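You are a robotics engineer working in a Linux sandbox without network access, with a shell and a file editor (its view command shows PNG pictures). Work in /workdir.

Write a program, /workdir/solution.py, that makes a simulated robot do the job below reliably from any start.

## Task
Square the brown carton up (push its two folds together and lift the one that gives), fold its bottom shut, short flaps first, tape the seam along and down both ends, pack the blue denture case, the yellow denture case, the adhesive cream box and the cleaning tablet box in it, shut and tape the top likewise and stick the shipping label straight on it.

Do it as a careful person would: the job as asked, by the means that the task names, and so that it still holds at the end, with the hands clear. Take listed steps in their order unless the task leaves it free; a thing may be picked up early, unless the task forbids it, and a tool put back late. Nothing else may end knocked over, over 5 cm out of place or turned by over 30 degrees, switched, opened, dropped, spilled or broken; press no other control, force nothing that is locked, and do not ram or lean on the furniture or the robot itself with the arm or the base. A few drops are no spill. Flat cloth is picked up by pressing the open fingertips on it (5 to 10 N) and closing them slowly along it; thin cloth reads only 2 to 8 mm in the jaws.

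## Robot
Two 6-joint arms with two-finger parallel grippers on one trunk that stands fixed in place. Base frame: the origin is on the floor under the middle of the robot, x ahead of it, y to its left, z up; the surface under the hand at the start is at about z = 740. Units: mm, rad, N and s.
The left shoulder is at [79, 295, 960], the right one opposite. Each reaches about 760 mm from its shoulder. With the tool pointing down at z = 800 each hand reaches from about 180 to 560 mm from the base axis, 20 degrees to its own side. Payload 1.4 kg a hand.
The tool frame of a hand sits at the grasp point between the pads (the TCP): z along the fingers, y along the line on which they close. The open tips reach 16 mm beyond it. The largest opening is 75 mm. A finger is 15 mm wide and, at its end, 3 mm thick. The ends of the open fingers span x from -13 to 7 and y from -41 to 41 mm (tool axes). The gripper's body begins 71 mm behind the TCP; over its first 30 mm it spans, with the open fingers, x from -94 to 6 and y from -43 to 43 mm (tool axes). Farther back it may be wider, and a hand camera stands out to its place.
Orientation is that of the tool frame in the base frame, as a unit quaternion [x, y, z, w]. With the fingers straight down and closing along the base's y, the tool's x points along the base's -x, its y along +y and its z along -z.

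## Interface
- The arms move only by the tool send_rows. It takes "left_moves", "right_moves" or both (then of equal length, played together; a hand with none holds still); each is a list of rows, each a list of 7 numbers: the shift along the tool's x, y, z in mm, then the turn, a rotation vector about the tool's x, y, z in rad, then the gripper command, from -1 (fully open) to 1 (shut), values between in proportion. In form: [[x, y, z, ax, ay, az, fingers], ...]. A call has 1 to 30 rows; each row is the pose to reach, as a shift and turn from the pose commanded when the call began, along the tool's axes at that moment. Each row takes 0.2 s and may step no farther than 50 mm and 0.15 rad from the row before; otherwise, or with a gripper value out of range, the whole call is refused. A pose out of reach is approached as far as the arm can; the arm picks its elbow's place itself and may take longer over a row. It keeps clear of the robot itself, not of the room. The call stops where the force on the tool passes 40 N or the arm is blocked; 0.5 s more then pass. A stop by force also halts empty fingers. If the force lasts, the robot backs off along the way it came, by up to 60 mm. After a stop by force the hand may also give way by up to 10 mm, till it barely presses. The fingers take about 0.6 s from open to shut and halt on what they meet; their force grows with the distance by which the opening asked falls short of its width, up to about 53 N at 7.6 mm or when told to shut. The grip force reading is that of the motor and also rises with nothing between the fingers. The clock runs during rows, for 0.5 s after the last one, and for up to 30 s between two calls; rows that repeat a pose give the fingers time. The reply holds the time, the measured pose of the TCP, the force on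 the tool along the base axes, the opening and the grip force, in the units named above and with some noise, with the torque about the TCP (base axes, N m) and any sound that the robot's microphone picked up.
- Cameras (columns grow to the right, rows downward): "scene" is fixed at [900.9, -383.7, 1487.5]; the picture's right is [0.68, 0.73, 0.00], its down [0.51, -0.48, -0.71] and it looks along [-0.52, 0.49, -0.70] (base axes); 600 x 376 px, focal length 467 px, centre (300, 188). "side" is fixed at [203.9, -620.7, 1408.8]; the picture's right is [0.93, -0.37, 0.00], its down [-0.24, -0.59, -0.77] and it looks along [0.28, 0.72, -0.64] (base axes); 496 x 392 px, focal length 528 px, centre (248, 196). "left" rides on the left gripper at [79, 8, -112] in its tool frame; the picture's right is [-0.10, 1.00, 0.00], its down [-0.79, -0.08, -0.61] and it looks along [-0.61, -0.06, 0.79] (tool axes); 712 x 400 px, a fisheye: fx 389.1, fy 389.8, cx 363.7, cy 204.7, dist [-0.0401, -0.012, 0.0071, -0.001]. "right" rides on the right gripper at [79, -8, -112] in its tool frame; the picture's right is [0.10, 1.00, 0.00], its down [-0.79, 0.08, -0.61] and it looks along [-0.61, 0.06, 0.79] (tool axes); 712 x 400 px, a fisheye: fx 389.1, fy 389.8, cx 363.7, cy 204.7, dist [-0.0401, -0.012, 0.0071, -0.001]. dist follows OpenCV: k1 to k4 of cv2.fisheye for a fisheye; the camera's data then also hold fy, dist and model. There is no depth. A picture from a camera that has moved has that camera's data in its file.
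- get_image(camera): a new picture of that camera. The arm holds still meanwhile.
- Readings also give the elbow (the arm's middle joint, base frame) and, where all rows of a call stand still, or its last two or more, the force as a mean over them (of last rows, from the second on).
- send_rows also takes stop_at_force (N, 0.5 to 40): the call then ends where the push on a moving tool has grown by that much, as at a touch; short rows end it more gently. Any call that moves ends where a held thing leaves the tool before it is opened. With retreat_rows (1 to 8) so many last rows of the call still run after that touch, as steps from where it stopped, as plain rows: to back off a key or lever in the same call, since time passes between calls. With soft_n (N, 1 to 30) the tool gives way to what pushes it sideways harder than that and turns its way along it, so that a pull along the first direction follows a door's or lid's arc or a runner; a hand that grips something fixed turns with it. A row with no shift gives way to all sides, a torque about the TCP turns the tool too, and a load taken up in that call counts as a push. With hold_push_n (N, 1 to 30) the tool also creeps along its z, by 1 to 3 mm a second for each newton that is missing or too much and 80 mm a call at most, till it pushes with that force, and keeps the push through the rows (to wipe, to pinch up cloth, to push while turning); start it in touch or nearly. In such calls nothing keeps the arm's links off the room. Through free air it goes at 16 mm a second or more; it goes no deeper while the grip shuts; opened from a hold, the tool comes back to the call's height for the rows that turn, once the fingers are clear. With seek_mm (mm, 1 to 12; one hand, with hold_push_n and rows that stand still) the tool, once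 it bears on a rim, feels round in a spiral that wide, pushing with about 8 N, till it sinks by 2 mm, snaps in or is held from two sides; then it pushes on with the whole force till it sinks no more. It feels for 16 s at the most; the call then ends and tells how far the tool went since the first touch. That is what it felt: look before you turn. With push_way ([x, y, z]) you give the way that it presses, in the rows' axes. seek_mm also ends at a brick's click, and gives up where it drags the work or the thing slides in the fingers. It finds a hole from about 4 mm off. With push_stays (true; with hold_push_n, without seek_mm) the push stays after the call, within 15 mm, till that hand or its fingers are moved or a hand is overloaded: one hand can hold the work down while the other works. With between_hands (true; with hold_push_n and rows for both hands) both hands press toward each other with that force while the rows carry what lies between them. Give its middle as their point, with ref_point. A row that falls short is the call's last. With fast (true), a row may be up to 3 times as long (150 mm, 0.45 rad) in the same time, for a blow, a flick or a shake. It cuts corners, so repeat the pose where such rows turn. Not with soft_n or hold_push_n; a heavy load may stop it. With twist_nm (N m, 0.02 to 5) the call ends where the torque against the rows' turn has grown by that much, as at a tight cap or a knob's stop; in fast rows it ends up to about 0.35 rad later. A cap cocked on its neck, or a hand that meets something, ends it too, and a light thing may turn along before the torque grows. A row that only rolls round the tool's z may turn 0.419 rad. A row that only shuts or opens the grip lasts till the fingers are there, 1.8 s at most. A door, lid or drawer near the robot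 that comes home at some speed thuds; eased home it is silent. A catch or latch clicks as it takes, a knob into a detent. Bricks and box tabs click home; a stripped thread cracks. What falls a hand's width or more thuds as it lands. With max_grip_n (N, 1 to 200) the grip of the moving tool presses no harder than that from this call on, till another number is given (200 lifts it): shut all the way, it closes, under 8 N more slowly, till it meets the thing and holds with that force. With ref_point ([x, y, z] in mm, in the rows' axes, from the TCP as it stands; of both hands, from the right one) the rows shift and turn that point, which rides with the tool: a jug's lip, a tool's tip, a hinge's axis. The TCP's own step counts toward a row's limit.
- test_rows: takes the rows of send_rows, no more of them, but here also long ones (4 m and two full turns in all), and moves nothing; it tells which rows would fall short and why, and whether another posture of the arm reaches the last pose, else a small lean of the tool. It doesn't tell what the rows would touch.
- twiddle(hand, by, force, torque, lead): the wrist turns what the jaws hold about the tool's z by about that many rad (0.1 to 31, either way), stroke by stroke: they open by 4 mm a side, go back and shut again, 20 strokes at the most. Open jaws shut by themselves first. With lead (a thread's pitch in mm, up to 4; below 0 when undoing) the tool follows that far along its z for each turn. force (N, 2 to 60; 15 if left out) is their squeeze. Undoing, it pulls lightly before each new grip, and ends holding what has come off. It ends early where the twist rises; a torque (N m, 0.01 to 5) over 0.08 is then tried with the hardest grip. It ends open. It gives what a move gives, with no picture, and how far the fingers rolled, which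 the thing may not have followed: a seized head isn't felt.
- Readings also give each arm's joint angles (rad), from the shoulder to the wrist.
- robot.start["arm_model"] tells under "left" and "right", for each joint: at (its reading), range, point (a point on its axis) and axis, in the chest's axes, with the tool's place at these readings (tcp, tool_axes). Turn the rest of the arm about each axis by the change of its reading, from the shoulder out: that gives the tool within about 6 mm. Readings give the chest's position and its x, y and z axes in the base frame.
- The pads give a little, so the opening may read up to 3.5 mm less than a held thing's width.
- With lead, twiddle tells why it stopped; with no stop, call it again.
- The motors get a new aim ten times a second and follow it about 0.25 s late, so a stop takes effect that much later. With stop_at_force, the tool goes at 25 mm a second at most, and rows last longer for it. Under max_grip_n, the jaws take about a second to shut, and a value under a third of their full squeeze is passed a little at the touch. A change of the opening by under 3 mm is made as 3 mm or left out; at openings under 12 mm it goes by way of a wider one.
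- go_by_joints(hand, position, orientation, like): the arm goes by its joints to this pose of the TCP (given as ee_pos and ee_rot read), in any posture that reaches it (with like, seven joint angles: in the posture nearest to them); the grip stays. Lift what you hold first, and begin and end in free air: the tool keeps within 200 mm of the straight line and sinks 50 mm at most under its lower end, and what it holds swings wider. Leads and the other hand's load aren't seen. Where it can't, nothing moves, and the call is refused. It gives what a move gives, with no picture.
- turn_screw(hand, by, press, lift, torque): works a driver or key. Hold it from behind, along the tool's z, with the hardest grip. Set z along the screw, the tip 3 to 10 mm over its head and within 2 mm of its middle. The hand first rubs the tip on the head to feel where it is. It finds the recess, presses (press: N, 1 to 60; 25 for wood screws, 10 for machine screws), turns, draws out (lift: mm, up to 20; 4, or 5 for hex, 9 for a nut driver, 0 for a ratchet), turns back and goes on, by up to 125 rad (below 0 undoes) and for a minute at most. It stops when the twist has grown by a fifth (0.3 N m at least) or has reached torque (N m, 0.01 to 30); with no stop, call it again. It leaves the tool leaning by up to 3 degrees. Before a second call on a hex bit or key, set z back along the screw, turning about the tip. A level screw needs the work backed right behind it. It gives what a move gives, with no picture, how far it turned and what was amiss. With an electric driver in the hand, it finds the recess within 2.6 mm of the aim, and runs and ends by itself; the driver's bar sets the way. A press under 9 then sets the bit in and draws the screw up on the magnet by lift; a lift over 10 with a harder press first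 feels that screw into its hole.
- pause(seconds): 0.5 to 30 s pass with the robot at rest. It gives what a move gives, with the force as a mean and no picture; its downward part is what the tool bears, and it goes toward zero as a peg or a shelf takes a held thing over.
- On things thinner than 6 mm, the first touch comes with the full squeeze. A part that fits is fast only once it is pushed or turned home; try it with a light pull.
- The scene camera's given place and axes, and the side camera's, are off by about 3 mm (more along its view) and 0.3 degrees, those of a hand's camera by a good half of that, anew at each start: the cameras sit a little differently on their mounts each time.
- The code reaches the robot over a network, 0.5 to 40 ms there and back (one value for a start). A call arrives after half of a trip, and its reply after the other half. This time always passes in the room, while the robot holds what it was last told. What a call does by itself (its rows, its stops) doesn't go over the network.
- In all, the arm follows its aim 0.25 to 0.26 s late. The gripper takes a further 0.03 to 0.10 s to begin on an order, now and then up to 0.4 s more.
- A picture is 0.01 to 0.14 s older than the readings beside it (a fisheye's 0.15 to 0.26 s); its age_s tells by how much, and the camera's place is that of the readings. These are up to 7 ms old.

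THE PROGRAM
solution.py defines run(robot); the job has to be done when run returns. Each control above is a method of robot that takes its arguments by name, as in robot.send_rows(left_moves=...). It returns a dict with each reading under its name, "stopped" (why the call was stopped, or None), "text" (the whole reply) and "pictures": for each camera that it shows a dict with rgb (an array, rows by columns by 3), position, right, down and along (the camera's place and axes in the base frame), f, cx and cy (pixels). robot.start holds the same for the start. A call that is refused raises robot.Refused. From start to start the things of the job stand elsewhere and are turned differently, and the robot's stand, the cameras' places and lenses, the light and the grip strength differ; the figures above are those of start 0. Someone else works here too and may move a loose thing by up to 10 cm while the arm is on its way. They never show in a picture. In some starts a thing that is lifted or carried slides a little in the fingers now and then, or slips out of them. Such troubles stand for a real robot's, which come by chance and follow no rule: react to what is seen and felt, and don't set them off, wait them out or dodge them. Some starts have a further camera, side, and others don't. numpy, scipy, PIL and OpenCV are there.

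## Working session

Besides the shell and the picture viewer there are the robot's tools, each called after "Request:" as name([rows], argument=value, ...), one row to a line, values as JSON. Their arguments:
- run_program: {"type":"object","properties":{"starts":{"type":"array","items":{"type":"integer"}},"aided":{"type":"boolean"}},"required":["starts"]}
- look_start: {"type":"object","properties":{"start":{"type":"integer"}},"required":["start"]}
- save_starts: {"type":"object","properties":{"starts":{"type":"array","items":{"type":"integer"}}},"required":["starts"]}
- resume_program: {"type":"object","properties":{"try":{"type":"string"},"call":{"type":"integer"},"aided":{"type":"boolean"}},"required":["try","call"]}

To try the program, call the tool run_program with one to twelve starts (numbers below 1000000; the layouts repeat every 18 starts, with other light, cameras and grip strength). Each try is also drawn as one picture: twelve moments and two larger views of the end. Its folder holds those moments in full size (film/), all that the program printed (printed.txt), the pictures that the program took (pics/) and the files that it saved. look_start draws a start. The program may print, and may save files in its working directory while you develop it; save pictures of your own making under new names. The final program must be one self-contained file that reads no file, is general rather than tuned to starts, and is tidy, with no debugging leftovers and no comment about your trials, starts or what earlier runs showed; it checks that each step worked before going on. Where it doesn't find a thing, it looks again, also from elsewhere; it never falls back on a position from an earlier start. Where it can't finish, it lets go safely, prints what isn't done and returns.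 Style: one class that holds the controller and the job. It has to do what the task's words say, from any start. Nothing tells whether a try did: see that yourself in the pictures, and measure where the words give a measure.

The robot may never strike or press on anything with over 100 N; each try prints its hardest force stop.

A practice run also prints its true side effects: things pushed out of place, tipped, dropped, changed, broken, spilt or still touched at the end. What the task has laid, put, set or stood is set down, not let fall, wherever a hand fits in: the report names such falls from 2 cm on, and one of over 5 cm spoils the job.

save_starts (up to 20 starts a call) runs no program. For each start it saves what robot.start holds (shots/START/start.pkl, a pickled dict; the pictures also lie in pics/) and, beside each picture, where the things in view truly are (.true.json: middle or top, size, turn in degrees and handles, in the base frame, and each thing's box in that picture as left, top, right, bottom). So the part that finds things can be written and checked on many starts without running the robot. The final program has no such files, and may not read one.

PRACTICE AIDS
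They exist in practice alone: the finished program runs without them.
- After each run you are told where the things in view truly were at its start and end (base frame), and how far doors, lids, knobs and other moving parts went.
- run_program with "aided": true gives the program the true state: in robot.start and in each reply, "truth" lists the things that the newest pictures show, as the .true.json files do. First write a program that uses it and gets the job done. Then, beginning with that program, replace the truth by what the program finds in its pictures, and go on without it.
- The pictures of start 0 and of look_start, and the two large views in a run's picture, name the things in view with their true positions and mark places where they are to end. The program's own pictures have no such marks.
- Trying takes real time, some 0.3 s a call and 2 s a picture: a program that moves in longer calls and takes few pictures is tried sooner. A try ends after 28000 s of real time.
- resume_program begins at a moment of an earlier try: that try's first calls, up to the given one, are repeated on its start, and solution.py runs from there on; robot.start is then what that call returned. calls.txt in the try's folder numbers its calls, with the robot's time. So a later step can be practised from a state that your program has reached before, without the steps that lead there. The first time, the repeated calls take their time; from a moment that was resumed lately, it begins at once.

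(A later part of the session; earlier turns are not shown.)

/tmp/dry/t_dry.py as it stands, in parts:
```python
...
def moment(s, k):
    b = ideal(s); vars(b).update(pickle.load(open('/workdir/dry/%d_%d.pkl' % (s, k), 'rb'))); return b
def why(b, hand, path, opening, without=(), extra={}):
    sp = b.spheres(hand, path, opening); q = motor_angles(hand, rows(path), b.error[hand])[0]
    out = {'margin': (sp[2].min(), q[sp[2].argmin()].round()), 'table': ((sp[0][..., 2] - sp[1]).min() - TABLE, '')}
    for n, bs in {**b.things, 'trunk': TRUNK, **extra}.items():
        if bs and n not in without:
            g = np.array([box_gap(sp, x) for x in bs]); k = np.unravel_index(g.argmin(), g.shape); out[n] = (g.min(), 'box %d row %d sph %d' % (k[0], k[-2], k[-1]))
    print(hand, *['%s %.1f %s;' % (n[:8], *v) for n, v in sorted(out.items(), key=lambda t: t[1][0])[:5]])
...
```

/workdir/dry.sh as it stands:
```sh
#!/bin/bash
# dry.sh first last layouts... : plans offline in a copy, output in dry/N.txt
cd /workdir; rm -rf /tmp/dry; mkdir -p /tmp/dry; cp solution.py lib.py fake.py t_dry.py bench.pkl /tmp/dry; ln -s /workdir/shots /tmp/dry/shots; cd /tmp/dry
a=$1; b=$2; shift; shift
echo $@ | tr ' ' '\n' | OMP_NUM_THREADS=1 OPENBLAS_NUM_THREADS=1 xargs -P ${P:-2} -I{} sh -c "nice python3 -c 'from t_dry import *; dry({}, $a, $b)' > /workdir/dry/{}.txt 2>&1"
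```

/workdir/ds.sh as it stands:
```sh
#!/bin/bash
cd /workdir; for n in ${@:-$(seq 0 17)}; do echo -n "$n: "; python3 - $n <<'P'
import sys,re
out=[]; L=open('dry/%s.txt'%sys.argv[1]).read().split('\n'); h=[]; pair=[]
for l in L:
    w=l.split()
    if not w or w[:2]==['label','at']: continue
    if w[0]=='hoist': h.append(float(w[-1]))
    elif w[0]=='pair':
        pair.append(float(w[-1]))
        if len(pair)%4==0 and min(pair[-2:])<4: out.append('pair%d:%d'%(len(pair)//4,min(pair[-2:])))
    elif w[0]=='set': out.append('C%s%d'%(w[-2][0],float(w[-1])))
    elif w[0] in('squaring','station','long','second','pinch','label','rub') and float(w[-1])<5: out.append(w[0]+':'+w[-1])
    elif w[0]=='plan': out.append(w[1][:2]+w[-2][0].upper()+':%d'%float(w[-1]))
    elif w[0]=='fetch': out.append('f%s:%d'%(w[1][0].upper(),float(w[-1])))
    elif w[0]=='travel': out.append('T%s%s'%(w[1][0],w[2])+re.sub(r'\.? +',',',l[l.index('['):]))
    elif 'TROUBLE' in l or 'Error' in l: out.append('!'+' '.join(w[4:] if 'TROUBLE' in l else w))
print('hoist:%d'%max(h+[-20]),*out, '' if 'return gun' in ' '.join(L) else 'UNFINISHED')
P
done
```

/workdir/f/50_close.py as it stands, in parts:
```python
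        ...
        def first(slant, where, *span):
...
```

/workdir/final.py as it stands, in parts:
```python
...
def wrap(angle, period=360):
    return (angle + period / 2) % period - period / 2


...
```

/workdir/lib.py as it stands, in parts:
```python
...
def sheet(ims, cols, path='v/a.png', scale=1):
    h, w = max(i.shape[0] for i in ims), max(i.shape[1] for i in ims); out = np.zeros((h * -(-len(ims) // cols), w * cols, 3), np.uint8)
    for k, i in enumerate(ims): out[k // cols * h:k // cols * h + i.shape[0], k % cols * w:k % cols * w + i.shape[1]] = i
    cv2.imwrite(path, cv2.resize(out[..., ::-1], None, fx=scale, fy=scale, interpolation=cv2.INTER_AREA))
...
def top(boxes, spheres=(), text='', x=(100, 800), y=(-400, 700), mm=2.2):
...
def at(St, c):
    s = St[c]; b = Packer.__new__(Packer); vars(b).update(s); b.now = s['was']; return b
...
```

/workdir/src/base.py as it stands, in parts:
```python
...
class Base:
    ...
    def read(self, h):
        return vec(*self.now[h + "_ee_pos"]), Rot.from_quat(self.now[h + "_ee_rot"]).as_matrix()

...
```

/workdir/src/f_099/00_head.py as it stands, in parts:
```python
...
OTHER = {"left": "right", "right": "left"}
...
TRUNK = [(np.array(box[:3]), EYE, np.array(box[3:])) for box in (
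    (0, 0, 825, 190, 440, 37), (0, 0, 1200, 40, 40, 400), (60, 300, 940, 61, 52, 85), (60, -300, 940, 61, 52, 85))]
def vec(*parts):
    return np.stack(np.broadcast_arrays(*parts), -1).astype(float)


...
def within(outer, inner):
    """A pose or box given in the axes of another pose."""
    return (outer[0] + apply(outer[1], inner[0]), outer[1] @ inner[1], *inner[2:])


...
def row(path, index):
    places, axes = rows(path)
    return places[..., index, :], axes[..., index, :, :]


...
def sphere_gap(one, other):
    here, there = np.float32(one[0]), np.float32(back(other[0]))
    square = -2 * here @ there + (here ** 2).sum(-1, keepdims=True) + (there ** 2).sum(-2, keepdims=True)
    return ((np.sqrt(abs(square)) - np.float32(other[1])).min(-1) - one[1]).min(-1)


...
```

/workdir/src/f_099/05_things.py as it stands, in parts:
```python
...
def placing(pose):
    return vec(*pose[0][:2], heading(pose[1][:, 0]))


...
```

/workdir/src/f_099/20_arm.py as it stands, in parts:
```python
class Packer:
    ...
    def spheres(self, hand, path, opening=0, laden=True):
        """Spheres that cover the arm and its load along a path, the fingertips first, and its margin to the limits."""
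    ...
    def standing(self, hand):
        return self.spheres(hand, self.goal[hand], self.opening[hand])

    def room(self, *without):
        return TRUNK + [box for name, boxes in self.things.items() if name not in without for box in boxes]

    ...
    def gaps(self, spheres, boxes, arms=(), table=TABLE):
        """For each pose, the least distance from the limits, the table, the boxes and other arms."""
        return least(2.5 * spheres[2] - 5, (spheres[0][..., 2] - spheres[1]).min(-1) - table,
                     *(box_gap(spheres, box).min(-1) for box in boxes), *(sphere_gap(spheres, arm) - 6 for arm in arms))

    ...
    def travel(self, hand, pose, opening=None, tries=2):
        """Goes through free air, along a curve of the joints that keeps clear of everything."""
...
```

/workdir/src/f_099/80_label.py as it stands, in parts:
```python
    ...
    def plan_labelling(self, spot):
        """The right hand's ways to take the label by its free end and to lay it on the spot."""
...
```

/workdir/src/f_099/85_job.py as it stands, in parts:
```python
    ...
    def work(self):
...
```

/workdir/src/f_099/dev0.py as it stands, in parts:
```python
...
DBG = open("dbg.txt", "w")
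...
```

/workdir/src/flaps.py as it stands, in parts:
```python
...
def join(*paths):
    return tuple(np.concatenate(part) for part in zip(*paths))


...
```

View /workdir/v/a.png

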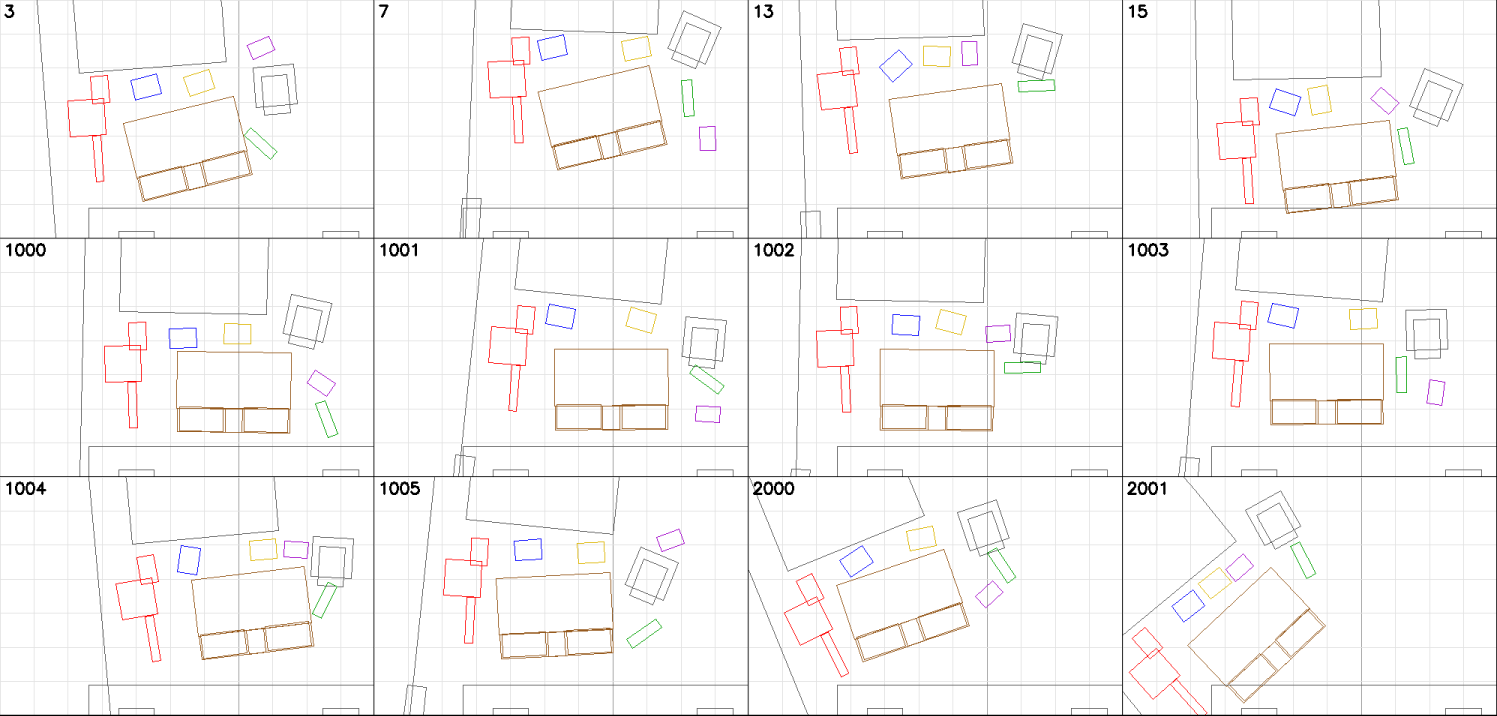

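```bash
cd /workdir; ./dry.sh 1 11 $(seq 1004 1047) $(seq 2000 2009); ./ds.sh $(seq 1004 1047) $(seq 2000 2009)
```

```text
Still running in the background as job /tmp/bash_jobs.1000/45adbb20f968 (pid 21970).
```

```bash
cd /workdir && cat > wrap.py <<'P'
"""wrap.py FILE: breaks the logical lines that have a physical line over LIMIT; prints the changed ones with -v."""
import ast, functools, io, sys, textwrap, tokenize
LIMIT = 120
src = open(sys.argv[1]).read(); L = src.split('\n')
logical, cur, fs = [], [], None
for t in tokenize.generate_tokens(io.StringIO(src).readline):
    if t.type == tokenize.FSTRING_START: fs = t.start
    elif t.type == tokenize.FSTRING_END:
        cur.append(tokenize.TokenInfo(tokenize.STRING, L[fs[0] - 1][fs[1]:t.end[1]], fs, t.end, '')); fs = None
    elif fs: pass
    elif t.type == tokenize.NEWLINE: logical.append(cur); cur = []
    elif t.type not in (tokenize.NL, tokenize.INDENT, tokenize.DEDENT, tokenize.COMMENT, tokenize.ENDMARKER): cur.append(t)

def reflow(T):
    base = T[0].start[1]
    if len(T) == 1:
        return textwrap.wrap(' '.join(T[0].string.split()), LIMIT, initial_indent=' ' * base, subsequent_indent=' ' * base, break_on_hyphens=False)
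    S = [t.string for t in T]; hang = base + (8 if S[-1] == ':' else 4)
    was = [False] + [a.end[0] != b.start[0] for a, b in zip(T, T[1:])]
    gap = [0] + [int(a.end != b.start and a.string not in '([{') for a, b in zip(T, T[1:])]
    close, st = {}, []
    for i, s in enumerate(S):
        if s in '([{': st.append(i)
        elif s in ')]}': close[st.pop()] = i
    owner, st = [], []
    for i, s in enumerate(S):
        if s in ')]}': st.pop()
        owner.append(st[-1] if st else -1)
        if s in '([{': st.append(i)
    has = lambda o, *w: any(owner[j] == o and S[j] in w for j in range(len(S)))
    def price(i, depth):
        o = owner[i]
        short = o >= 0 and sum(len(S[j]) + gap[j] for j in range(o, close[o])) < 45
        if S[i] in ')]}': return None
        if S[i - 1] in '([{': p = 45 + 30 * short
        elif S[i] == 'for' and depth: p = -12
        elif S[i - 1] == ',': p = (0 if depth else 75) + 200 * any(owner[j] == o and S[j] in ('for', 'lambda') for j in range(i) if ':' not in S[j:i])
        elif S[i] in ('and', 'or', 'if', 'else'): p = 4 + 30 * has(o, ',') + (0 if depth else 28)
        elif S[i] in ('+', '-') and gap[i] and gap[i + 1]: p = 8 + 30 * has(o, ',') + (0 if depth else 18)
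        elif S[i] in ('@', '*', '/', '<', '>') and gap[i] and gap[i + 1]: p = 35 + 30 * has(o, ',') + (0 if depth else 28)
        else: return None
        return 40 + 30 * depth + p + 60 * short - 25 * was[i]
    @functools.cache
    def go(i, col, stack):
        if i == len(S): return 0, ()
        options = []
        for br in (False, True)[:1 + (i > 0)]:
            st, cost, c = stack, 0, col + gap[i]
            if br:
                p = price(i, len(st))
                if p is None or not st and col > LIMIT - 2: continue
                if S[i - 1] in '([{':
                    if any(isinstance(k, float) for k in st[:-1]): continue
                    st = tuple(hang for _ in st)
                c = int(st[-1]) if st else hang; st = tuple(map(float, st)); cost = p + ((LIMIT - col) / 25) ** 2
            if c + len(S[i]) > LIMIT: continue
            st = st + (c + 1,) if S[i] in '([{' else st[:-1] if S[i] in ')]}' else st
            rest = go(i + 1, c + len(S[i]), st)
            if rest:
                tail = max(0, 22 - sum(len(S[j]) + gap[j] for j in range(i, len(S)))) * 1.2 if br else 0
                options.append((cost + rest[0] + tail, ((i, c),) * br + rest[1]))
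        return min(options) if options else None
    found = go(0, base, ())
    if not found: print('CANNOT', T[0].start); return L[T[0].start[0] - 1:T[-1].end[0]]
    breaks, out = dict(found[1]), [' ' * base]
    for i, s in enumerate(S):
        if i in breaks:
            out[-1] += ' \\' * (owner[i] < 0); out.append(' ' * breaks[i] + s)
        else: out[-1] += ' ' * gap[i] + s
    return out

sys.setrecursionlimit(10000)
for T in reversed(logical):
    a, b = T[0].start[0] - 1, T[-1].end[0]
    if max(map(len, L[a:b])) > LIMIT:
        L[a:b] = new = reflow(T)
        if '-v' in sys.argv: print('\n'.join(new))
out = '\n'.join(L)
def dump(s):
    t = ast.parse(s)
    for n in ast.walk(t):
        if isinstance(n, ast.Expr) and isinstance(n.value, ast.Constant): n.value.value = ' '.join(n.value.value.split())
    return ast.dump(t)
assert dump(out) == dump(src)
open(sys.argv[1], 'w').write(out)
P
./final.sh >/dev/null; cp final.py /tmp/w.py; time python3 wrap.py /tmp/w.py -v > /tmp/w.txt; wc /tmp/w.py /tmp/w.txt; grep CANNOT /tmp/w.txt; head -120 /tmp/w.txt
```

```text
  2141  13009 111529 /tmp/w.py
   312   3110  26419 /tmp/w.txt
  2453  16119 137948 total
        steps = {"finding the things": self.get_bearings, "squaring the carton": self.square_up,
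                 "laying the tape gun ready": self.ready_gun, "standing the carton on end": self.stand_up,
                 "shutting and taping its bottom": self.close_end,
                 "turning it over": self.turn_over, "packing it": self.pack,
                 "shutting and taping its top": self.close_end, "sticking the label on": self.stick_label}
        """Does a step of the job, after a trouble anew from what is seen; gives the first trouble if it can't be
        done."""
            return least(self.gaps(self.spheres("left", touching(*lean)), room, still).min(-1), 25) \
                - np.hypot(*lean[:2])[:, 0] / 3
        self.watch("right", spot[0],
                   self.spheres("left", shifted(self.goal["left"], times(vec(0, -75), spot[1][:, 0]))))
        return self.fit("label", lambda *off: shape("label", within(pose, level(*off, 0))), (0, 0, 0),
                        (20, 20, 12), views, [])
            return least(self.gaps(arm, self.room("label")).min(-1),
                         self.gaps(self.spheres("right", laying(steep, *way)), room).min(-1), 20) \
                - (low / 5 + abs(steep - 35) / 5 + abs(way[0]) / 6)[:, 0]
            return label_grip(shifted(spot, times(vec(120, 70, 25, 8, 8), EZ)), pitch, yaw, side,
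                              vec(-70, -45, -8, 0, 50))
            return label_grip(shifted(label, times(lifts, EZ)), pitch + vec(15, 0, 0, 0, 15, 15), yaw, side,
                              vec(30, 45, 0, -2, -5, -30))
        place, quality = self.fit(name, lambda *place: shape(name, within(self.at["carton"], pose(*place))),
                                  (x, y, yaw), (45, 35, 40), views, walls(self.at["carton"]))
            if not (self.follow(30, **{hand: row(setting, upper[::-1])}) and self.move(9, **{hand: row(setting, 0)})
                    and self.behind(hand) < 22 - 2 * needed):
        """The way into the carton if it has the needed room, else perhaps one to a better place; and which of them it
        is. The carton is moved first where that helps."""
        return row(self.plan_taking(name, self.room(name, "carton"), LOOSE_GRIP, rest, (290, 480),
                                    (-160, 300), (10, 70))[-1], 0)
            return spare, reach - 10 - (np.hypot(x - 340, y - 50) / 15 + abs(yaw - 39) / 4
                                        + apart(place, self.at["carton"]) / 15)[:, 0], place
        """A place for the open carton between the arms, which leaves a hand room to take that box and lets it reach
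        in."""
            spare = least(self.setting_room(hand, name, grip, laid, [grown(box, 12) for box in room]),
                          self.on_bench(outline(laid, half, 2)))
            above = np.max([self.gaps(self.spheres(either, (laid[0][:, :1], leaning(0, 0, yaw + vec(0, 180))), 75),
                                      room, table=0) for either in HANDS], (0, 2))
            laid = resting(within(self.bench, (vec(u, v, vec(2, 60)), EYE))[0],
                           turn(EZ, yaw + flip) @ turn(EX, tilt / 2), half)
        return self.plan_taking(name, self.room(name), (15, 45, 6, 12), rest, (-27, 27), (-10, 10), (-play, play),
                                (-50, 50), (-30, 30))
        return least(3 * self.gaps(arm, boxes, table=TABLE - 5).min(-1) - 3,
                     clearance(outline(laid, GOODS[name] / 2, 2), boxes) + 4, 12)
                way, best = search(lambda *way: plan(*way)[0], *((-most, most) for most in freedom), *bounds, crowd=64,
                                   rounds=16, rival=rival)
                return own + spare + liking - (abs(along) / 8 + abs(lean) / 20 + abs(tilt) / 4
                                               + abs(twist) / 6)[:, 0], least(own, spare), path, *more
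                own = least(self.gaps(arm, room, table=TABLE - 5).min(-1) - 3,
                            3 * box_gap(arm, box)[:, 1:3].min((-1, -2)) - 9, 12)
        """The best way to pick a box up and to do the rest. freedom limits how far the jaws are off its middle, lean,
        tilt and twist. Gives the room to spare, the hand, its opening and its path, and what rest gives besides its own
        room and its liking."""
            felt = within(inverse(self.at["carton"]), (self.point("left", self.push["left"][1]), EYE))[0][0] \
                - SEAM["near end"][-1][0]
                self.press("left", self.at["carton"][1] @ vec(along, 0, up),
                           within(self.seat["left"], (ROLLER, EYE))[0])
            return gaps.min(-1) + gaps.mean(-1) \
                - (np.hypot(x - 390, y - 40) / 20 + abs(yaw - 28) / 5 + abs(holder_skew(place)) / 1.5 + swing)[:, 0]
            gaps = vec(self.taping_room(place, swing) + 5, self.gaps(holder, room).min(-1) + 12,
                       self.carton_room(x, y, yaw), clearance(taking, [body(place, 100)])).clip(max=35)
            holder = self.spheres("right", across_seam(place, vec(15, 15, -15), vec(-30, 92, 14), vec(60, 50, 0),
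                                                       vec(58, 38, 38)), 14)
        taking = all_of(self.spheres("left", joined(*(within(self.at["gun"], gun_grip(facing)) for facing in (1, -1))),
                                     55, False))
        return least(self.gaps(self.spheres("left", within(gun, gun_grip(1)), laden=False), room).min(-1),
                     clearance(spheres_at(gun, GUN_SPHERES), room))
            return least(self.gun_reach(gun, 1, -1), clearance(laid, self.room("gun")),
                         self.on_bench(spheres_at(gun, GUN_SPHERES[3:])), 15) \
                + ((laid[0] - self.bench[0]) @ self.bench[1][:, 1]).min((-1, -2)) / 10
        fits = (self.fit("tape", lambda swung: seen("tape", slid, 0, swung), [guess], [span], other, [])
                for guess, span in ((0, 7), (-19, 12)))
        """Sees with the hand's own camera how far the gun has slid in the jaws, and with the other's how its roller has
        swung. Tells whether it sits well enough for taping."""
            self.hold("left", "gun",
                      shifted(inverse(gun_grip(facing)), (self.pose("left")[0] - self.goal["left"][0]) * EZ))
            return (least(gaps, 26) / 2 + 2.5 * least(gaps, 7)).sum(-1) - cramped \
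                - (abs(vec(*way) - (380, place[1], first, 38, *(47, 0, 75) * 2))
                   @ (0.07, 0.07, 0.2, 0.5, *(0.1, 0, 0.3) * 2))[:, 0]
            return {hand: tool_at(path[0] + apply(path[2] @ turn(EY, 90 * share), spots[hand]),
                                  path[2] @ turn(EY, aim + sweep * share) @ turn(EX, SIDE[hand] * lean))
                    for hand, (lean, aim, sweep) in zip(HANDS, (ways[:3], ways[3:]))}
        self.move(10,
                  right=joined(shifted(self.goal["right"], 3 * EZ), shifted(rolling(spread), 3 * EZ), rolling(spread)))
            gaps = least(self.gaps(left, room, [right]),
                         self.slant_gaps(left, flap(target, 90, folding.clip(last - 5))), 18)
            return least(
                self.gaps(self.spheres("right", free, 45), room).min(-1), self.gaps(right, room, [left]).min(-1), 20,
                clearance(right, [body(target), flap(target, 90, -2)]) + 11, self.gaps(coming, room).min(-1),
                clearance(coming, [flap(target, 90, last)]) + 5, clearance(left, [flap(target, -90, rolled)]) + 5) \
                - (abs(where / 20) + abs(span[0] + 29) / 6 + abs(span[1] / 3) + abs(span[2] / 20))[:, 0]
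            right, left = self.spheres("right", flap_grip(target, -90, rolled, slant, where),
                                       4), self.spheres("left", spanning(*span), 75)
            free = joined(flap_grip(carton, -90, spread, slant, where, vec(100, 52)),
                          flap_grip(target, -90, 44, slant, where, vec(52, 115)))
            return within(target,
                          tool_at(vec(0, across, np.full(4, 42)), turn(EX, sideways) @ turn(EY, lean) @ frame(-EZ, EX)))
        """The right hand sets the carton to the target by its right flap and rolls that over the short flaps, which the
        left keeps down. Then the left hand folds the other flap."""
            gaps = least(self.gaps(spheres, room),
                         self.slant_gaps(spheres, *(flap(carton, end, folding.clip(-5)) for end in (0, 180))), 18)
            return tool_at(on_flap(carton, facing[hand], folding, 0, out),
                           leaning(x + share * dx + (out - 60).clip(0) / 3, y + share * dy, roll))
        carton, room, facing = self.at["carton"], self.room("carton") \
            + self.things["carton"][2::2], {"left": 0, "right": 180}
            return flap_grip(carton, 90 * SIDE[hand], vec(first[hand], first[hand], -42, SPREAD, SPREAD), slant, along,
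                             vec(105, 52, 52, 52, 110), side)
        self.insist(lambda: self.set_carton(target), lambda: apart(self.at["carton"], target) < 25,
                    "the carton doesn't get to its place")
                return least(self.gaps(spheres, room).min(-1),
                             clearance(spheres, map(flap, [way] * 2, FACINGS[::2], self.upper[::2])) + 10, 25) \
                    - (abs(slant) / 8 + abs(along) / 4)[:, 0]
        share, lift, out = np.array([(0, 0, 110), (0, 0, 52), (0, 4, 52), (0.33, 4, 52), (0.67, 4, 52), (1, 4, 52),
                                     (1, 0, 52), (1, 0, 115)]).T
                return least(self.gaps(self.spheres(hand, path, 20), room).min(-1), clearance(entering, room + sides)
                             + 8, 30, clearance(outline(row(tube, slice(2, None)), vec(97, 72, 118)), room) + 18,
                             self.on_bench(outline(row(tube, [-1]), vec(97, 72, 118), 2)) + 15) \
                    - (bend / 3 + abs(slant) / 10 + abs(along) / 6 + abs(last - 86 - 0.65 * bend) / 4
                       + abs(ahead) / 15)[:, 0]
                entering, sides = self.spheres(hand, row(path, [0, 1]), 75), [flap(carton, facing, 0)
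                                                                              for facing in (0, 180)]
        tilt, drawn, lift = np.array([(0, 0, 0), (15, 0, 0), (30, 0.1, 6), (44, 0.55, 15), (57, 1, 15), (68, 1, 6),
real	0m58.585s
user	0m57.762s
sys	0m0.299s
```

```bash
cd /workdir && sleep 570; ls dry/*.txt | wc -l
```

```text
77
```

```bash
cat /tmp/bash_jobs.1000/45adbb20f968/stdout | sed 's/ C[lr]2[0-9]/ C/g' | cut -c1-330
```

```text
1004: hoist:6 C Tl-23[,9,-33,-33.] !the left arm finds no way Tl-26[,9,-26,-26.] !the left arm finds no way Tl-26[,9,-26,-26.] !the left arm finds no way Tl-26[,9,-26,-26.] !the left arm finds no way blL:1 C blL:9 clR:12 yeR:6 adR:11 C long:1.7 
1005: hoist:4 Cr19 blL:10 yeL:9 clR:-13 C clR:-13 fR:4 clR:12 adR:11 C label:-21.2 
1006: hoist:-3 squaring:-11.3 C blL:11 yeL:10 clR:3 C clR:12 adR:12 C 
1007: hoist:6 Cr19 yeL:10 blL:8 clL:-11 clL:-11 fL:10 clL:12 adR:9 C 
1008: hoist:5 squaring:-2.5 C long:-1.7 Tl-28[10,-6,-6.] yeL:10 blL:0 C blL:11 clR:11 adR:12 C long:3.2 
1009: hoist:5 squaring:1.1 Cr19 blL:11 yeL:2 C yeL:10 clL:-1 C clL:11 adL:12 C 
1010: hoist:9 C pair2:2 clR:12 yeR:3 C yeR:1 fR:10 yeR:11 blL:-15 C blL:-17 fL:5 blR:11 adR:12 C 
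1011: hoist:3 Cr19 clR:12 yeL:0 C yeL:1 fL:7 yeL:11 blL:-8 blL:-8 fL:12 blR:11 adR:7 C 
1012: hoist:7 Cr17 pair2:-6 blL:6 clR:5 yeL:-38 yeL:-38 fL:5 yeL:11 adL:-7 C adL:9 C label:-13.2 
1013: hoist:-4 squaring:-13.5 C blL:10 yeL:-2 C yeR:11 clR:12 adR:12 C long:2.9 
1014: hoist:2 C blL:11 yeL:11 clL:8 adL:-15 C adL:12 C label:-14.7 
1015: hoist:5 squaring:4.3 C blL:11 yeL:10 clL:-30 C clR:-43 fR:-4 clR:12 adR:8 C 
1016: hoist:8 Cr19 yeL:10 clL:7 blL:-20 C blL:-20 fL:10 blL:11 adR:11 C 
1017: hoist:-2 squaring:-12.3 C long:-4.8 Tl-24[10,-9,-9.] clR:12 blL:10 yeL:-7 C yeR:11 adL:-6 C adR:-5 fR:8 adR:12 C long:3.4 
1018: hoist:12 C clR:11 blL:1 C blL:5 yeL:-2 yeL:-2 fL:8 yeL:11 adR:12 C 
1019: hoist:13 C blL:11 yeL:10 clR:-18 C clR:-22 fL:11 clL:-32 C clL:12 adR:11 C 
1020: hoist:13 C yeL:4 C yeL:4 blL:-2 blL:-2 fL:9 blL:10 clR:-42 C clL:-45 fL:11 clL:10 adR:7 C 
1021: hoist:7 C clR:12 blL:10 yeR:-1 yeR:-1 fR:10 yeR:11 adR:12 C 
1022: hoist:0 squaring:3.9 C yeL:10 blL:9 clR:-8 C clR:12 adR:12 C 
1023: hoist:12 squaring:-1.9 C long:2.3 clR:12 yeR:2 C yeR:2 fR:11 yeR:11 blL:-6 C blL:4 adR:12 C 
1024: hoist:-3 squaring:-10.6 C blL:11 yeL:7 clL:-17 C clL:12 adR:12 C 
1025: hoist:-8 squaring:-7.9 C blL:11 yeL:10 clR:9 adR:12 C 
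1026: hoist:10 C clR:12 yeR:1 C yeL:5 blL:-10 blL:-10 fL:9 blL:11 adR:12 C long:3.8 
1027: hoist:8 C blL:11 yeL:10 clL:11 adR:8 long:4.0 
1028: hoist:5 C clR:12 blL:11 yeL:7 adR:5 
1029: hoist:-3 squaring:-9.7 Cr19 blL:11 clR:4 clR:4 yeL:1 C yeL:10 adL:0 C adL:11 C label:-22.6 
1030: hoist:6 Cr19 clR:10 blL:4 C blL:6 yeL:-14 C yeL:-14 fL:8 yeL:11 adR:4 adR:4 C label:-3.1 
1031: hoist:15 C clR:12 yeR:0 C yeR:2 fR:4 yeR:10 blL:-21 C blL:-21 fL:8 blL:11 adR:12 C 
1032: hoist:2 C Tr-10[49,11,28.] clL:11 yeL:10 blL:-3 C blL:-3 fL:8 blL:11 adR:12 C 
1033: hoist:7 Cr19 clL:10 yeL:10 blL:-17 C blL:3 fL:11 blL:11 adR:9 C label:-20.5 
1034: hoist:4 squaring:4.4 Cr19 blL:11 yeL:11 clR:-6 clR:-6 fL:9 clL:11 adL:12 C label:0.3 
1035: hoist:13 C clR:12 blL:7 yeL:6 adR:11 C 
1036: hoist:4 C blL:11 yeL:10 clR:-13 C clL:12 adR:12 C 
1037: hoist:10 C Tr-11[45,11,28.] clR:12 blL:11 yeL:5 adR:11 C 
1038: hoist:-1 squaring:1.9 C long:-5.5 Tr-4[42,4,7.] Tl-37[,5,-16,-16.] clR:10 blL:10 yeR:5 adR:11 C long:4.2 
1039: hoist:8 C yeL:10 clR:7 blL:5 adR:11 C 
1040: hoist:13 C clR:12 yeL:3 C yeL:3 blL:-2 blL:-2 fL:8 blL:11 adR:2 C adR:2 fR:12 adR:12 C 
1041: hoist:12 Cr19 pair2:-3 clL:2 clL:2 fL:12 clL:11 yeL:-11 C yeL:-11 fR:-11 blL:-37 blL:-37 fL:7 blL:11 adR:12 C 
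1042: hoist:10 C blL:7 yeL:4 C yeL:2 fL:9 yeL:11 clR:-13 C clL:1 fL:12 clL:12 adR:12 C 
1043: hoist:9 C pair2:2 long:2.0 Tl-12[,15,-19,-19.] Tr-11[45,11,28.] yeR:9 clR:5 blL:0 C blL:10 adR:12 C long:0.0 
1044: hoist:3 squaring:-15.3 C blL:11 yeL:11 clL:-9 C clL:8 adR:12 C 
1045: hoist:-4 squaring:-20.7 C blL:11 clR:4 C clR:10 yeR:10 adL:12 C 
1046: hoist:2 C Tr-11[45,11,27.] blL:11 clR:9 yeR:-9 C yeR:11 adR:12 C 
1047: hoist:8 C pair2:2 clR:12 blL:1 C blL:1 fL:12 blL:10 yeR:3 C yeR:6 adR:12 C 
2000: hoist:6 squaring:-4.4 Cr17 clR:12 blL:11 yeL:10 adR:12 C 
2001: hoist:-9 squaring:-51.7 Cl-3 clL:12 yeL:11 blL:11 adL:11 C pair4:-10 Tr-10[45,12,28.] label:-37.0 
2002: hoist:10 squaring:-8.4 Tl-9[-33,-37,11.] Cr2 blL:11 yeL:11 clL:-16 C clL:-6 fL:7 clR:12 adL:-11 C adL:-11 fR:0 adR:12 C Tl-9[,13,-37,-33.] !the left arm finds no way Tl-9[,13,-37,-33.] !the left arm finds no way Tl-9[,13,-37,-33.] !the left arm finds no way Tl-9[,13,-37,-33.] !the left arm finds no way 
2003: hoist:9 squaring:-62.8 Cr-2 Tl-6[43,-5,-5.] clL:12 yeL:11 blL:-5 C blL:-5 fL:6 blL:11 adR:7 C label:-7.8 Tl0[,13,-40,-40.] !the left arm finds no way Tl0[,13,-40,-40.] !the left arm finds no way Tl0[,13,-40,-40.] !the left arm finds no way Tl0[,13,-40,-40.] !the left arm finds no way 
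2004: hoist:5 squaring:0.2 Cr18 yeL:11 blL:10 clL:4 clL:4 adR:-8 C adL:-11 fR:0 adR:12 C Tr-9[46,12,28.] 
2005: hoist:-3 squaring:-16.4 Cr18 Tr-10[46,11,28.] yeL:11 clL:8 blL:7 adR:12 C Tr-11[46,11,28.] Tl-2[,14,-29,-29.] !the left arm finds no way Tl-2[,14,-29,-29.] !the left arm finds no way Tl-2[,14,-29,-29.] !the left arm finds no way Tl-2[,14,-29,-29.] !the left arm finds no way 
2006: hoist:-8 squaring:-73.5 Cl1 Tl-40[13,3,11.] clL:12 blL:11 yeL:11 adL:-11 C adL:4 C Tr-10[47,12,27.] label:-39.4 
2007: hoist:2 Cr19 yeL:11 blL:7 clR:-2 clR:-2 fL:1 clL:9 adR:12 C Tl-2[14,-3,-3.] 
2008: hoist:2 squaring:-48.7 Cl-6 Tl-6[41,-5,-5.] clL:12 blL:11 yeL:11 adR:-1 C adL:9 C label:-17.7 Tl0[,13,-13,-13.] 
2009: hoist:11 squaring:-23.1 Cl-34 Tl-10[45,-5,-5.] !the left arm finds no way Cl-34 Tl-12[45,-5,-5.] !the left arm finds no way Cl-34 Tl-12[45,-5,-5.] !the left arm finds no way Cl-34 Tl-12[45,-5,-5.] !the left arm finds no way pinch:-22.7 Tl-11[45,-5,-5.] pair1:-353 Tr-9[,52,-18,-18.] !the right arm finds no way pair2:-353 Tr
```

```bash
cd /workdir && cat > t_bad.py <<'P'
"""t_bad.py layout:step ... : replays a step of a dry run, says why each tight travel ends tight, and draws the first."""
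from t_dry import *
import io
ims = []
for a in sys.argv[1:]:
    s, k = map(int, a.split(':')); b = moment(s, k); S.DBG = io.StringIO(); travel = b.travel; drawn = []
    def spy(hand, pose, opening=None, tries=2):
        o = b.opening[hand] if opening is None else opening; sp = b.spheres(hand, pose, o)
        if b.gaps(sp, b.room(), [b.standing(OTHER[hand])])[0] < -4 and len(drawn) < 2:
            f = sys._getframe(1); print(a, f.f_code.co_name, f.f_back.f_code.co_name, placing(b.at['carton']), 'other %.0f' % sphere_gap(sp, b.standing(OTHER[hand]))[0], end=' '); why(b, hand, pose, o)
            drawn.append(top({**b.things, 'trunk': TRUNK}, [sp[:2], b.standing(OTHER[hand])[:2]], a))
        return travel(hand, pose, opening, tries)
    b.travel = spy; b.achieve = lambda step: step() and None
    S.FIRST, S.LAST = k, k + 1 + (k == 9)
    try: b.work()
    except RuntimeError as e: print('  ', e)
    print('  ', *[l for l in S.DBG.getvalue().split('\n') if l.startswith(('station', 'long', '    [', 'label [')) or 'gun rest' in l], sep=' ; ')
    ims += drawn[:1]
if ims: sheet(ims, 3)
P
python3 t_bad.py 1004:5 1038:5 1043:5 2002:9 2003:9 2005:9 | tr -s ' '
```

```text
1004:5 bring tape [411.5 -97.5 22.1] other -27 left wall 30.1 box 0 row 0 sph 63; carton 30.9 box 0 row 0 sph 57; trunk 56.8 box 2 row 0 sph 64; margin 57.1 [ 61. 0. 118. -30. 81. 7.]; lever 59.6 box 0 row 0 sph 64;
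 the left arm finds no way
 ; station [ 355.6 -120. 24.8 0. ] 35.0 ; [35. 34.8 19.4 35. ] ; station [411.5 -97.5 22.1 1.6] 48.6 ; [32.1 32.8 32. 35. ] ; long [ 70.7 -76. -29. -0.1 19.9] 6.8
1038:5 bring tape [337.9 -97.5 28.1] other -10 left wall 29.8 box 0 row 0 sph 63; carton 30.9 box 0 row 0 sph 56; trunk 34.9 box 3 row 0 sph 52; margin 57.4 [ 75. 1. 118. -30. 104. 8.]; lever 60.2 box 0 row 0 sph 64;
 ; station [ 337.6 -120. 17.2 0.1] 29.4 ; [19.6 35. 14.6 35. ] ; station [337.9 -97.5 28.1 5.4] 35.5 ; [24.1 35. 23.6 35. ] ; long [ 51.6 -75.7 -29.1 0.7 7.9] -5.5
1043:5 bring tape [ 370.6 -120. 18.7] other -13 left carton 30.9 box 0 row 0 sph 56; trunk 52.7 box 3 row 0 sph 52; margin 58.5 [ 66. 2. 116. -28. 85. 8.]; wall 76.4 box 0 row 0 sph 63; lever 90.4 box 0 row 0 sph 64;
 ; station [ 370.6 -120. 18.7 0. ] 54.9 ; [34.9 34.9 35. 35. ] ; station [ 370.6 -120. 18.7 0. ] 54.9 ; [34.9 34.9 35. 35. ] ; long [ 67.6 -76. -29.3 -0. 8.5] 2.0
2002:9 lay return_gun [414.8 97.8 26. ] other 375 left trunk -33.2 box 0 row 0 sph 48; table 11.0 ; margin 47.2 [-38. 11. 128. 41. 89. -11.]; wall 51.6 box 0 row 0 sph 52; leaflet 58.1 box 0 row 0 sph 60;
 the left arm finds no way
 ; label [24.5 35. 37.7 0.9] 8.7
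2003:9 lay return_gun [460.5 40.5 27. ] other 446 left trunk -40.4 box 0 row 0 sph 48; table 11.0 ; margin 34.8 [-71. -1. 140. 37. 89. -27.]; wall 50.0 box 0 row 0 sph 52; leaflet 72.1 box 0 row 0 sph 60;
 the left arm finds no way
 ; label [20.5 34.7 6.6 -1. ] -7.8
2005:9 lay return_gun [423. 151.5 19. ] other 342 left trunk -28.9 box 0 row 0 sph 48; table 11.0 ; margin 46.0 [-37. 10. 129. 39. 91. -8.]; wall 48.3 box 0 row 0 sph 52; leaflet 53.6 box 0 row 0 sph 60;
 the left arm finds no way
 ; label [14.4 35.1 34.8 0.3] 11.3
```

View /workdir/v/a.png

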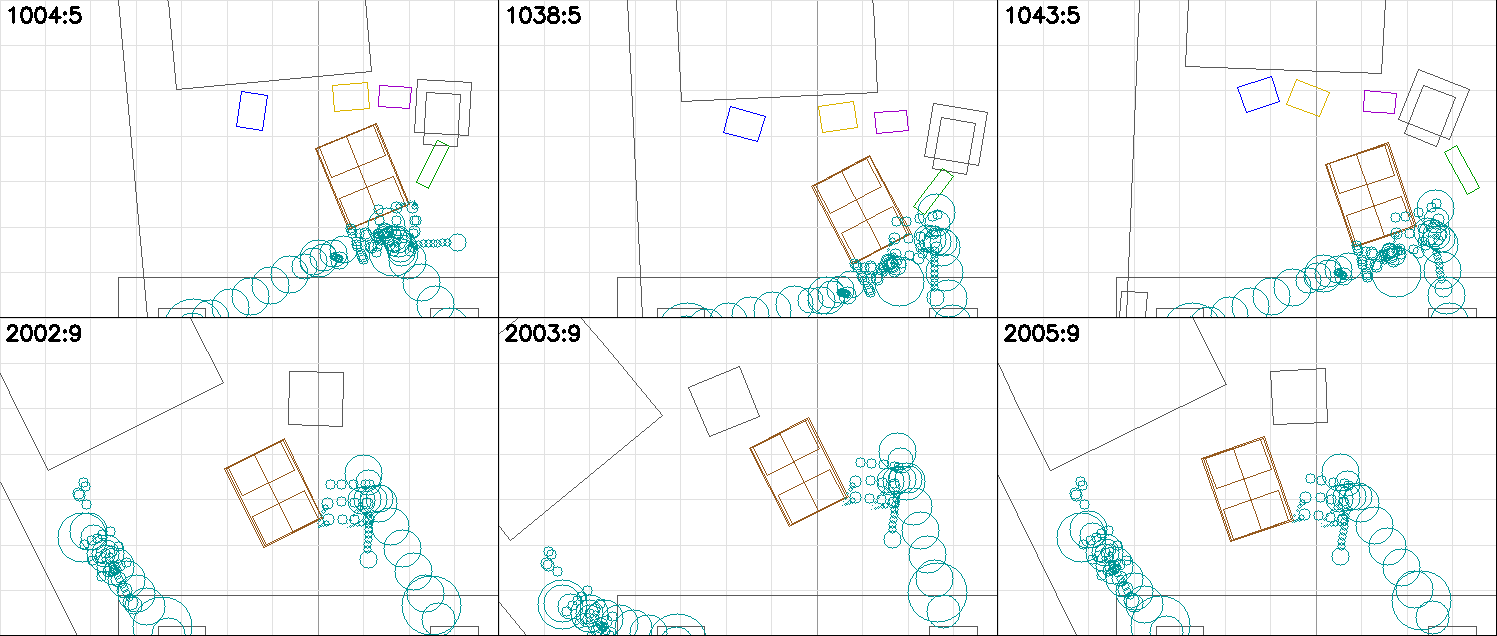

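```bash
cd /workdir && cat > t_lab.py <<'P'
from t_dry import *
import io
ims=[]
for s in map(int, sys.argv[1:]):
    b = moment(s, 9); S.DBG = io.StringIO(); spot = within(b.at["carton"], (vec(0, 0, 50), EYE))
    _, _, tk, ly = b.plan_labelling(spot); print(s, placing(b.at['label']), placing(b.at['carton']), S.DBG.getvalue().strip())
    why(b, 'right', tk, 24, ('label',)); why(b, 'right', ly, 0, ('label', 'carton'))
    ims.append(top({**b.things, 'trunk': TRUNK}, [b.spheres('right', row(tk, 1), 24)[:2]], s))
sheet(ims, 4, scale=.75)
P
python3 t_lab.py 1005 1012 1014 1029 1033 2001 2006 2008 | tr -s ' ' | cut -c1-130
```

```text
1005 [ 492.1 -105.1 -22.6] [405.9 48. 27.4] label [42.8 35.2 27.2 -0.8] -21.2
right carton -8.0 box 0 row 1 sph 12; margin 37.4 [ 49. 24. 138. -29. 118. -40.]; trunk 41.1 box 3 row 2 sph 51; table 62.7 ; leaf
right margin 18.6 [ 53. 12. 156. -49. 84. -72.]; trunk 22.6 box 0 row 4 sph 28; table 105.5 ; leaflet 277.6 box 0 row 1 sph 2; gun
1012 [ 535.9 -116.3 -26.5] [403.3 42. 27.6] label [45. 35. 50. -1.] -13.2
right carton 4.1 box 0 row 1 sph 20; margin 28.5 [ 36. 29. 144. -59. 94. -51.]; trunk 40.8 box 3 row 1 sph 51; table 61.7 ; leafle
right margin 17.9 [ 38. 18. 157. -59. 49. -83.]; trunk 35.3 box 0 row 4 sph 28; table 102.6 ; leaflet 271.9 box 0 row 1 sph 47; gu
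1014 [548.2 -39.8 -21.2] [429.7 102.4 21.5] label [45. 35. 50. -0.9] -14.7
right carton 2.6 box 0 row 1 sph 20; trunk 36.9 box 3 row 2 sph 51; margin 37.6 [ 41. 34. 133. -50. 91. -50.]; table 61.7 ; leafle
right margin 30.6 [ 47. 26. 144. -57. 61. -73.]; trunk 38.6 box 3 row 3 sph 51; table 102.6 ; leaflet 248.7 box 0 row 1 sph 2; gun
1029 [ 524.3 -103.2 -30.2] [404.6 42.8 26.4] label [42.2 34.5 35.9 -0.8] -22.6
right carton -8.0 box 4 row 1 sph 16; trunk 36.5 box 3 row 2 sph 51; margin 44.0 [ 45. 30. 131. -34. 115. -45.]; table 62.1 ; leaf
right margin 17.7 [ 47. 15. 157. -53. 71. -79.]; trunk 24.6 box 0 row 4 sph 28; table 105.0 ; leaflet 235.6 box 0 row 1 sph 2; gun
1033 [516.3 -94.1 -32.2] [414.6 62.1 16.7] label [45. 35. 40.9 -0.9] -20.5
right carton -4.7 box 0 row 1 sph 16; trunk 37.5 box 3 row 1 sph 51; margin 41.3 [ 48. 28. 134. -39. 114. -39.]; table 62.2 ; leaf
right margin 22.6 [ 56. 18. 152. -58. 82. -67.]; trunk 26.9 box 0 row 4 sph 28; table 104.8 ; gun 289.7 box 2 row 1 sph 0; leaflet
2001 [656.1 246.9 29.2] [429.5 148.8 18.4] label [ 3.9 35.2 10.5 0.4] -37.0
right carton -34.4 box 0 row 1 sph 32; margin -11.8 [40. 80. 24. 3. 91. 91.]; trunk 33.5 box 0 row 3 sph 50; table 36.3 ; leaflet 
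right margin 4.8 [ 61. 28. 128. -29. 116. 113.]; trunk 38.4 box 3 row 3 sph 51; table 106.6 ; leaflet 326.8 box 0 row 1 sph 3; gun
2006 [552.1 204.2 21.4] [407.3 131.4 24.6] label [34.9 35. -0. 0.6] -39.4
right carton -32.4 box 0 row 1 sph 7; margin -2.4 [ 47. 67. 24. 51. 104. 110.]; trunk 42.7 box 3 row 0 sph 51; table 63.1 ; leafle
right margin 2.9 [ 64. 21. 137. -26. 119. 115.]; trunk 40.6 box 0 row 4 sph 32; table 106.9 ; leaflet 352.5 box 0 row 1 sph 2; gun
2008 [584. 162.7 8. ] [398.5 184.9 20.9] label [13. 35. 13.4 0.8] -17.7
right carton -12.9 box 0 row 1 sph 3; margin 9.3 [ 47. 42. 97. -20. 110. 109.]; trunk 36.5 box 3 row 0 sph 51; table 47.9 ; leafle
right margin 2.6 [ 64. 28. 129. -30. 111. 115.]; trunk 36.9 box 0 row 4 sph 32; table 106.5 ; leaflet 313.2 box 0 row 1 sph 3; gun
```

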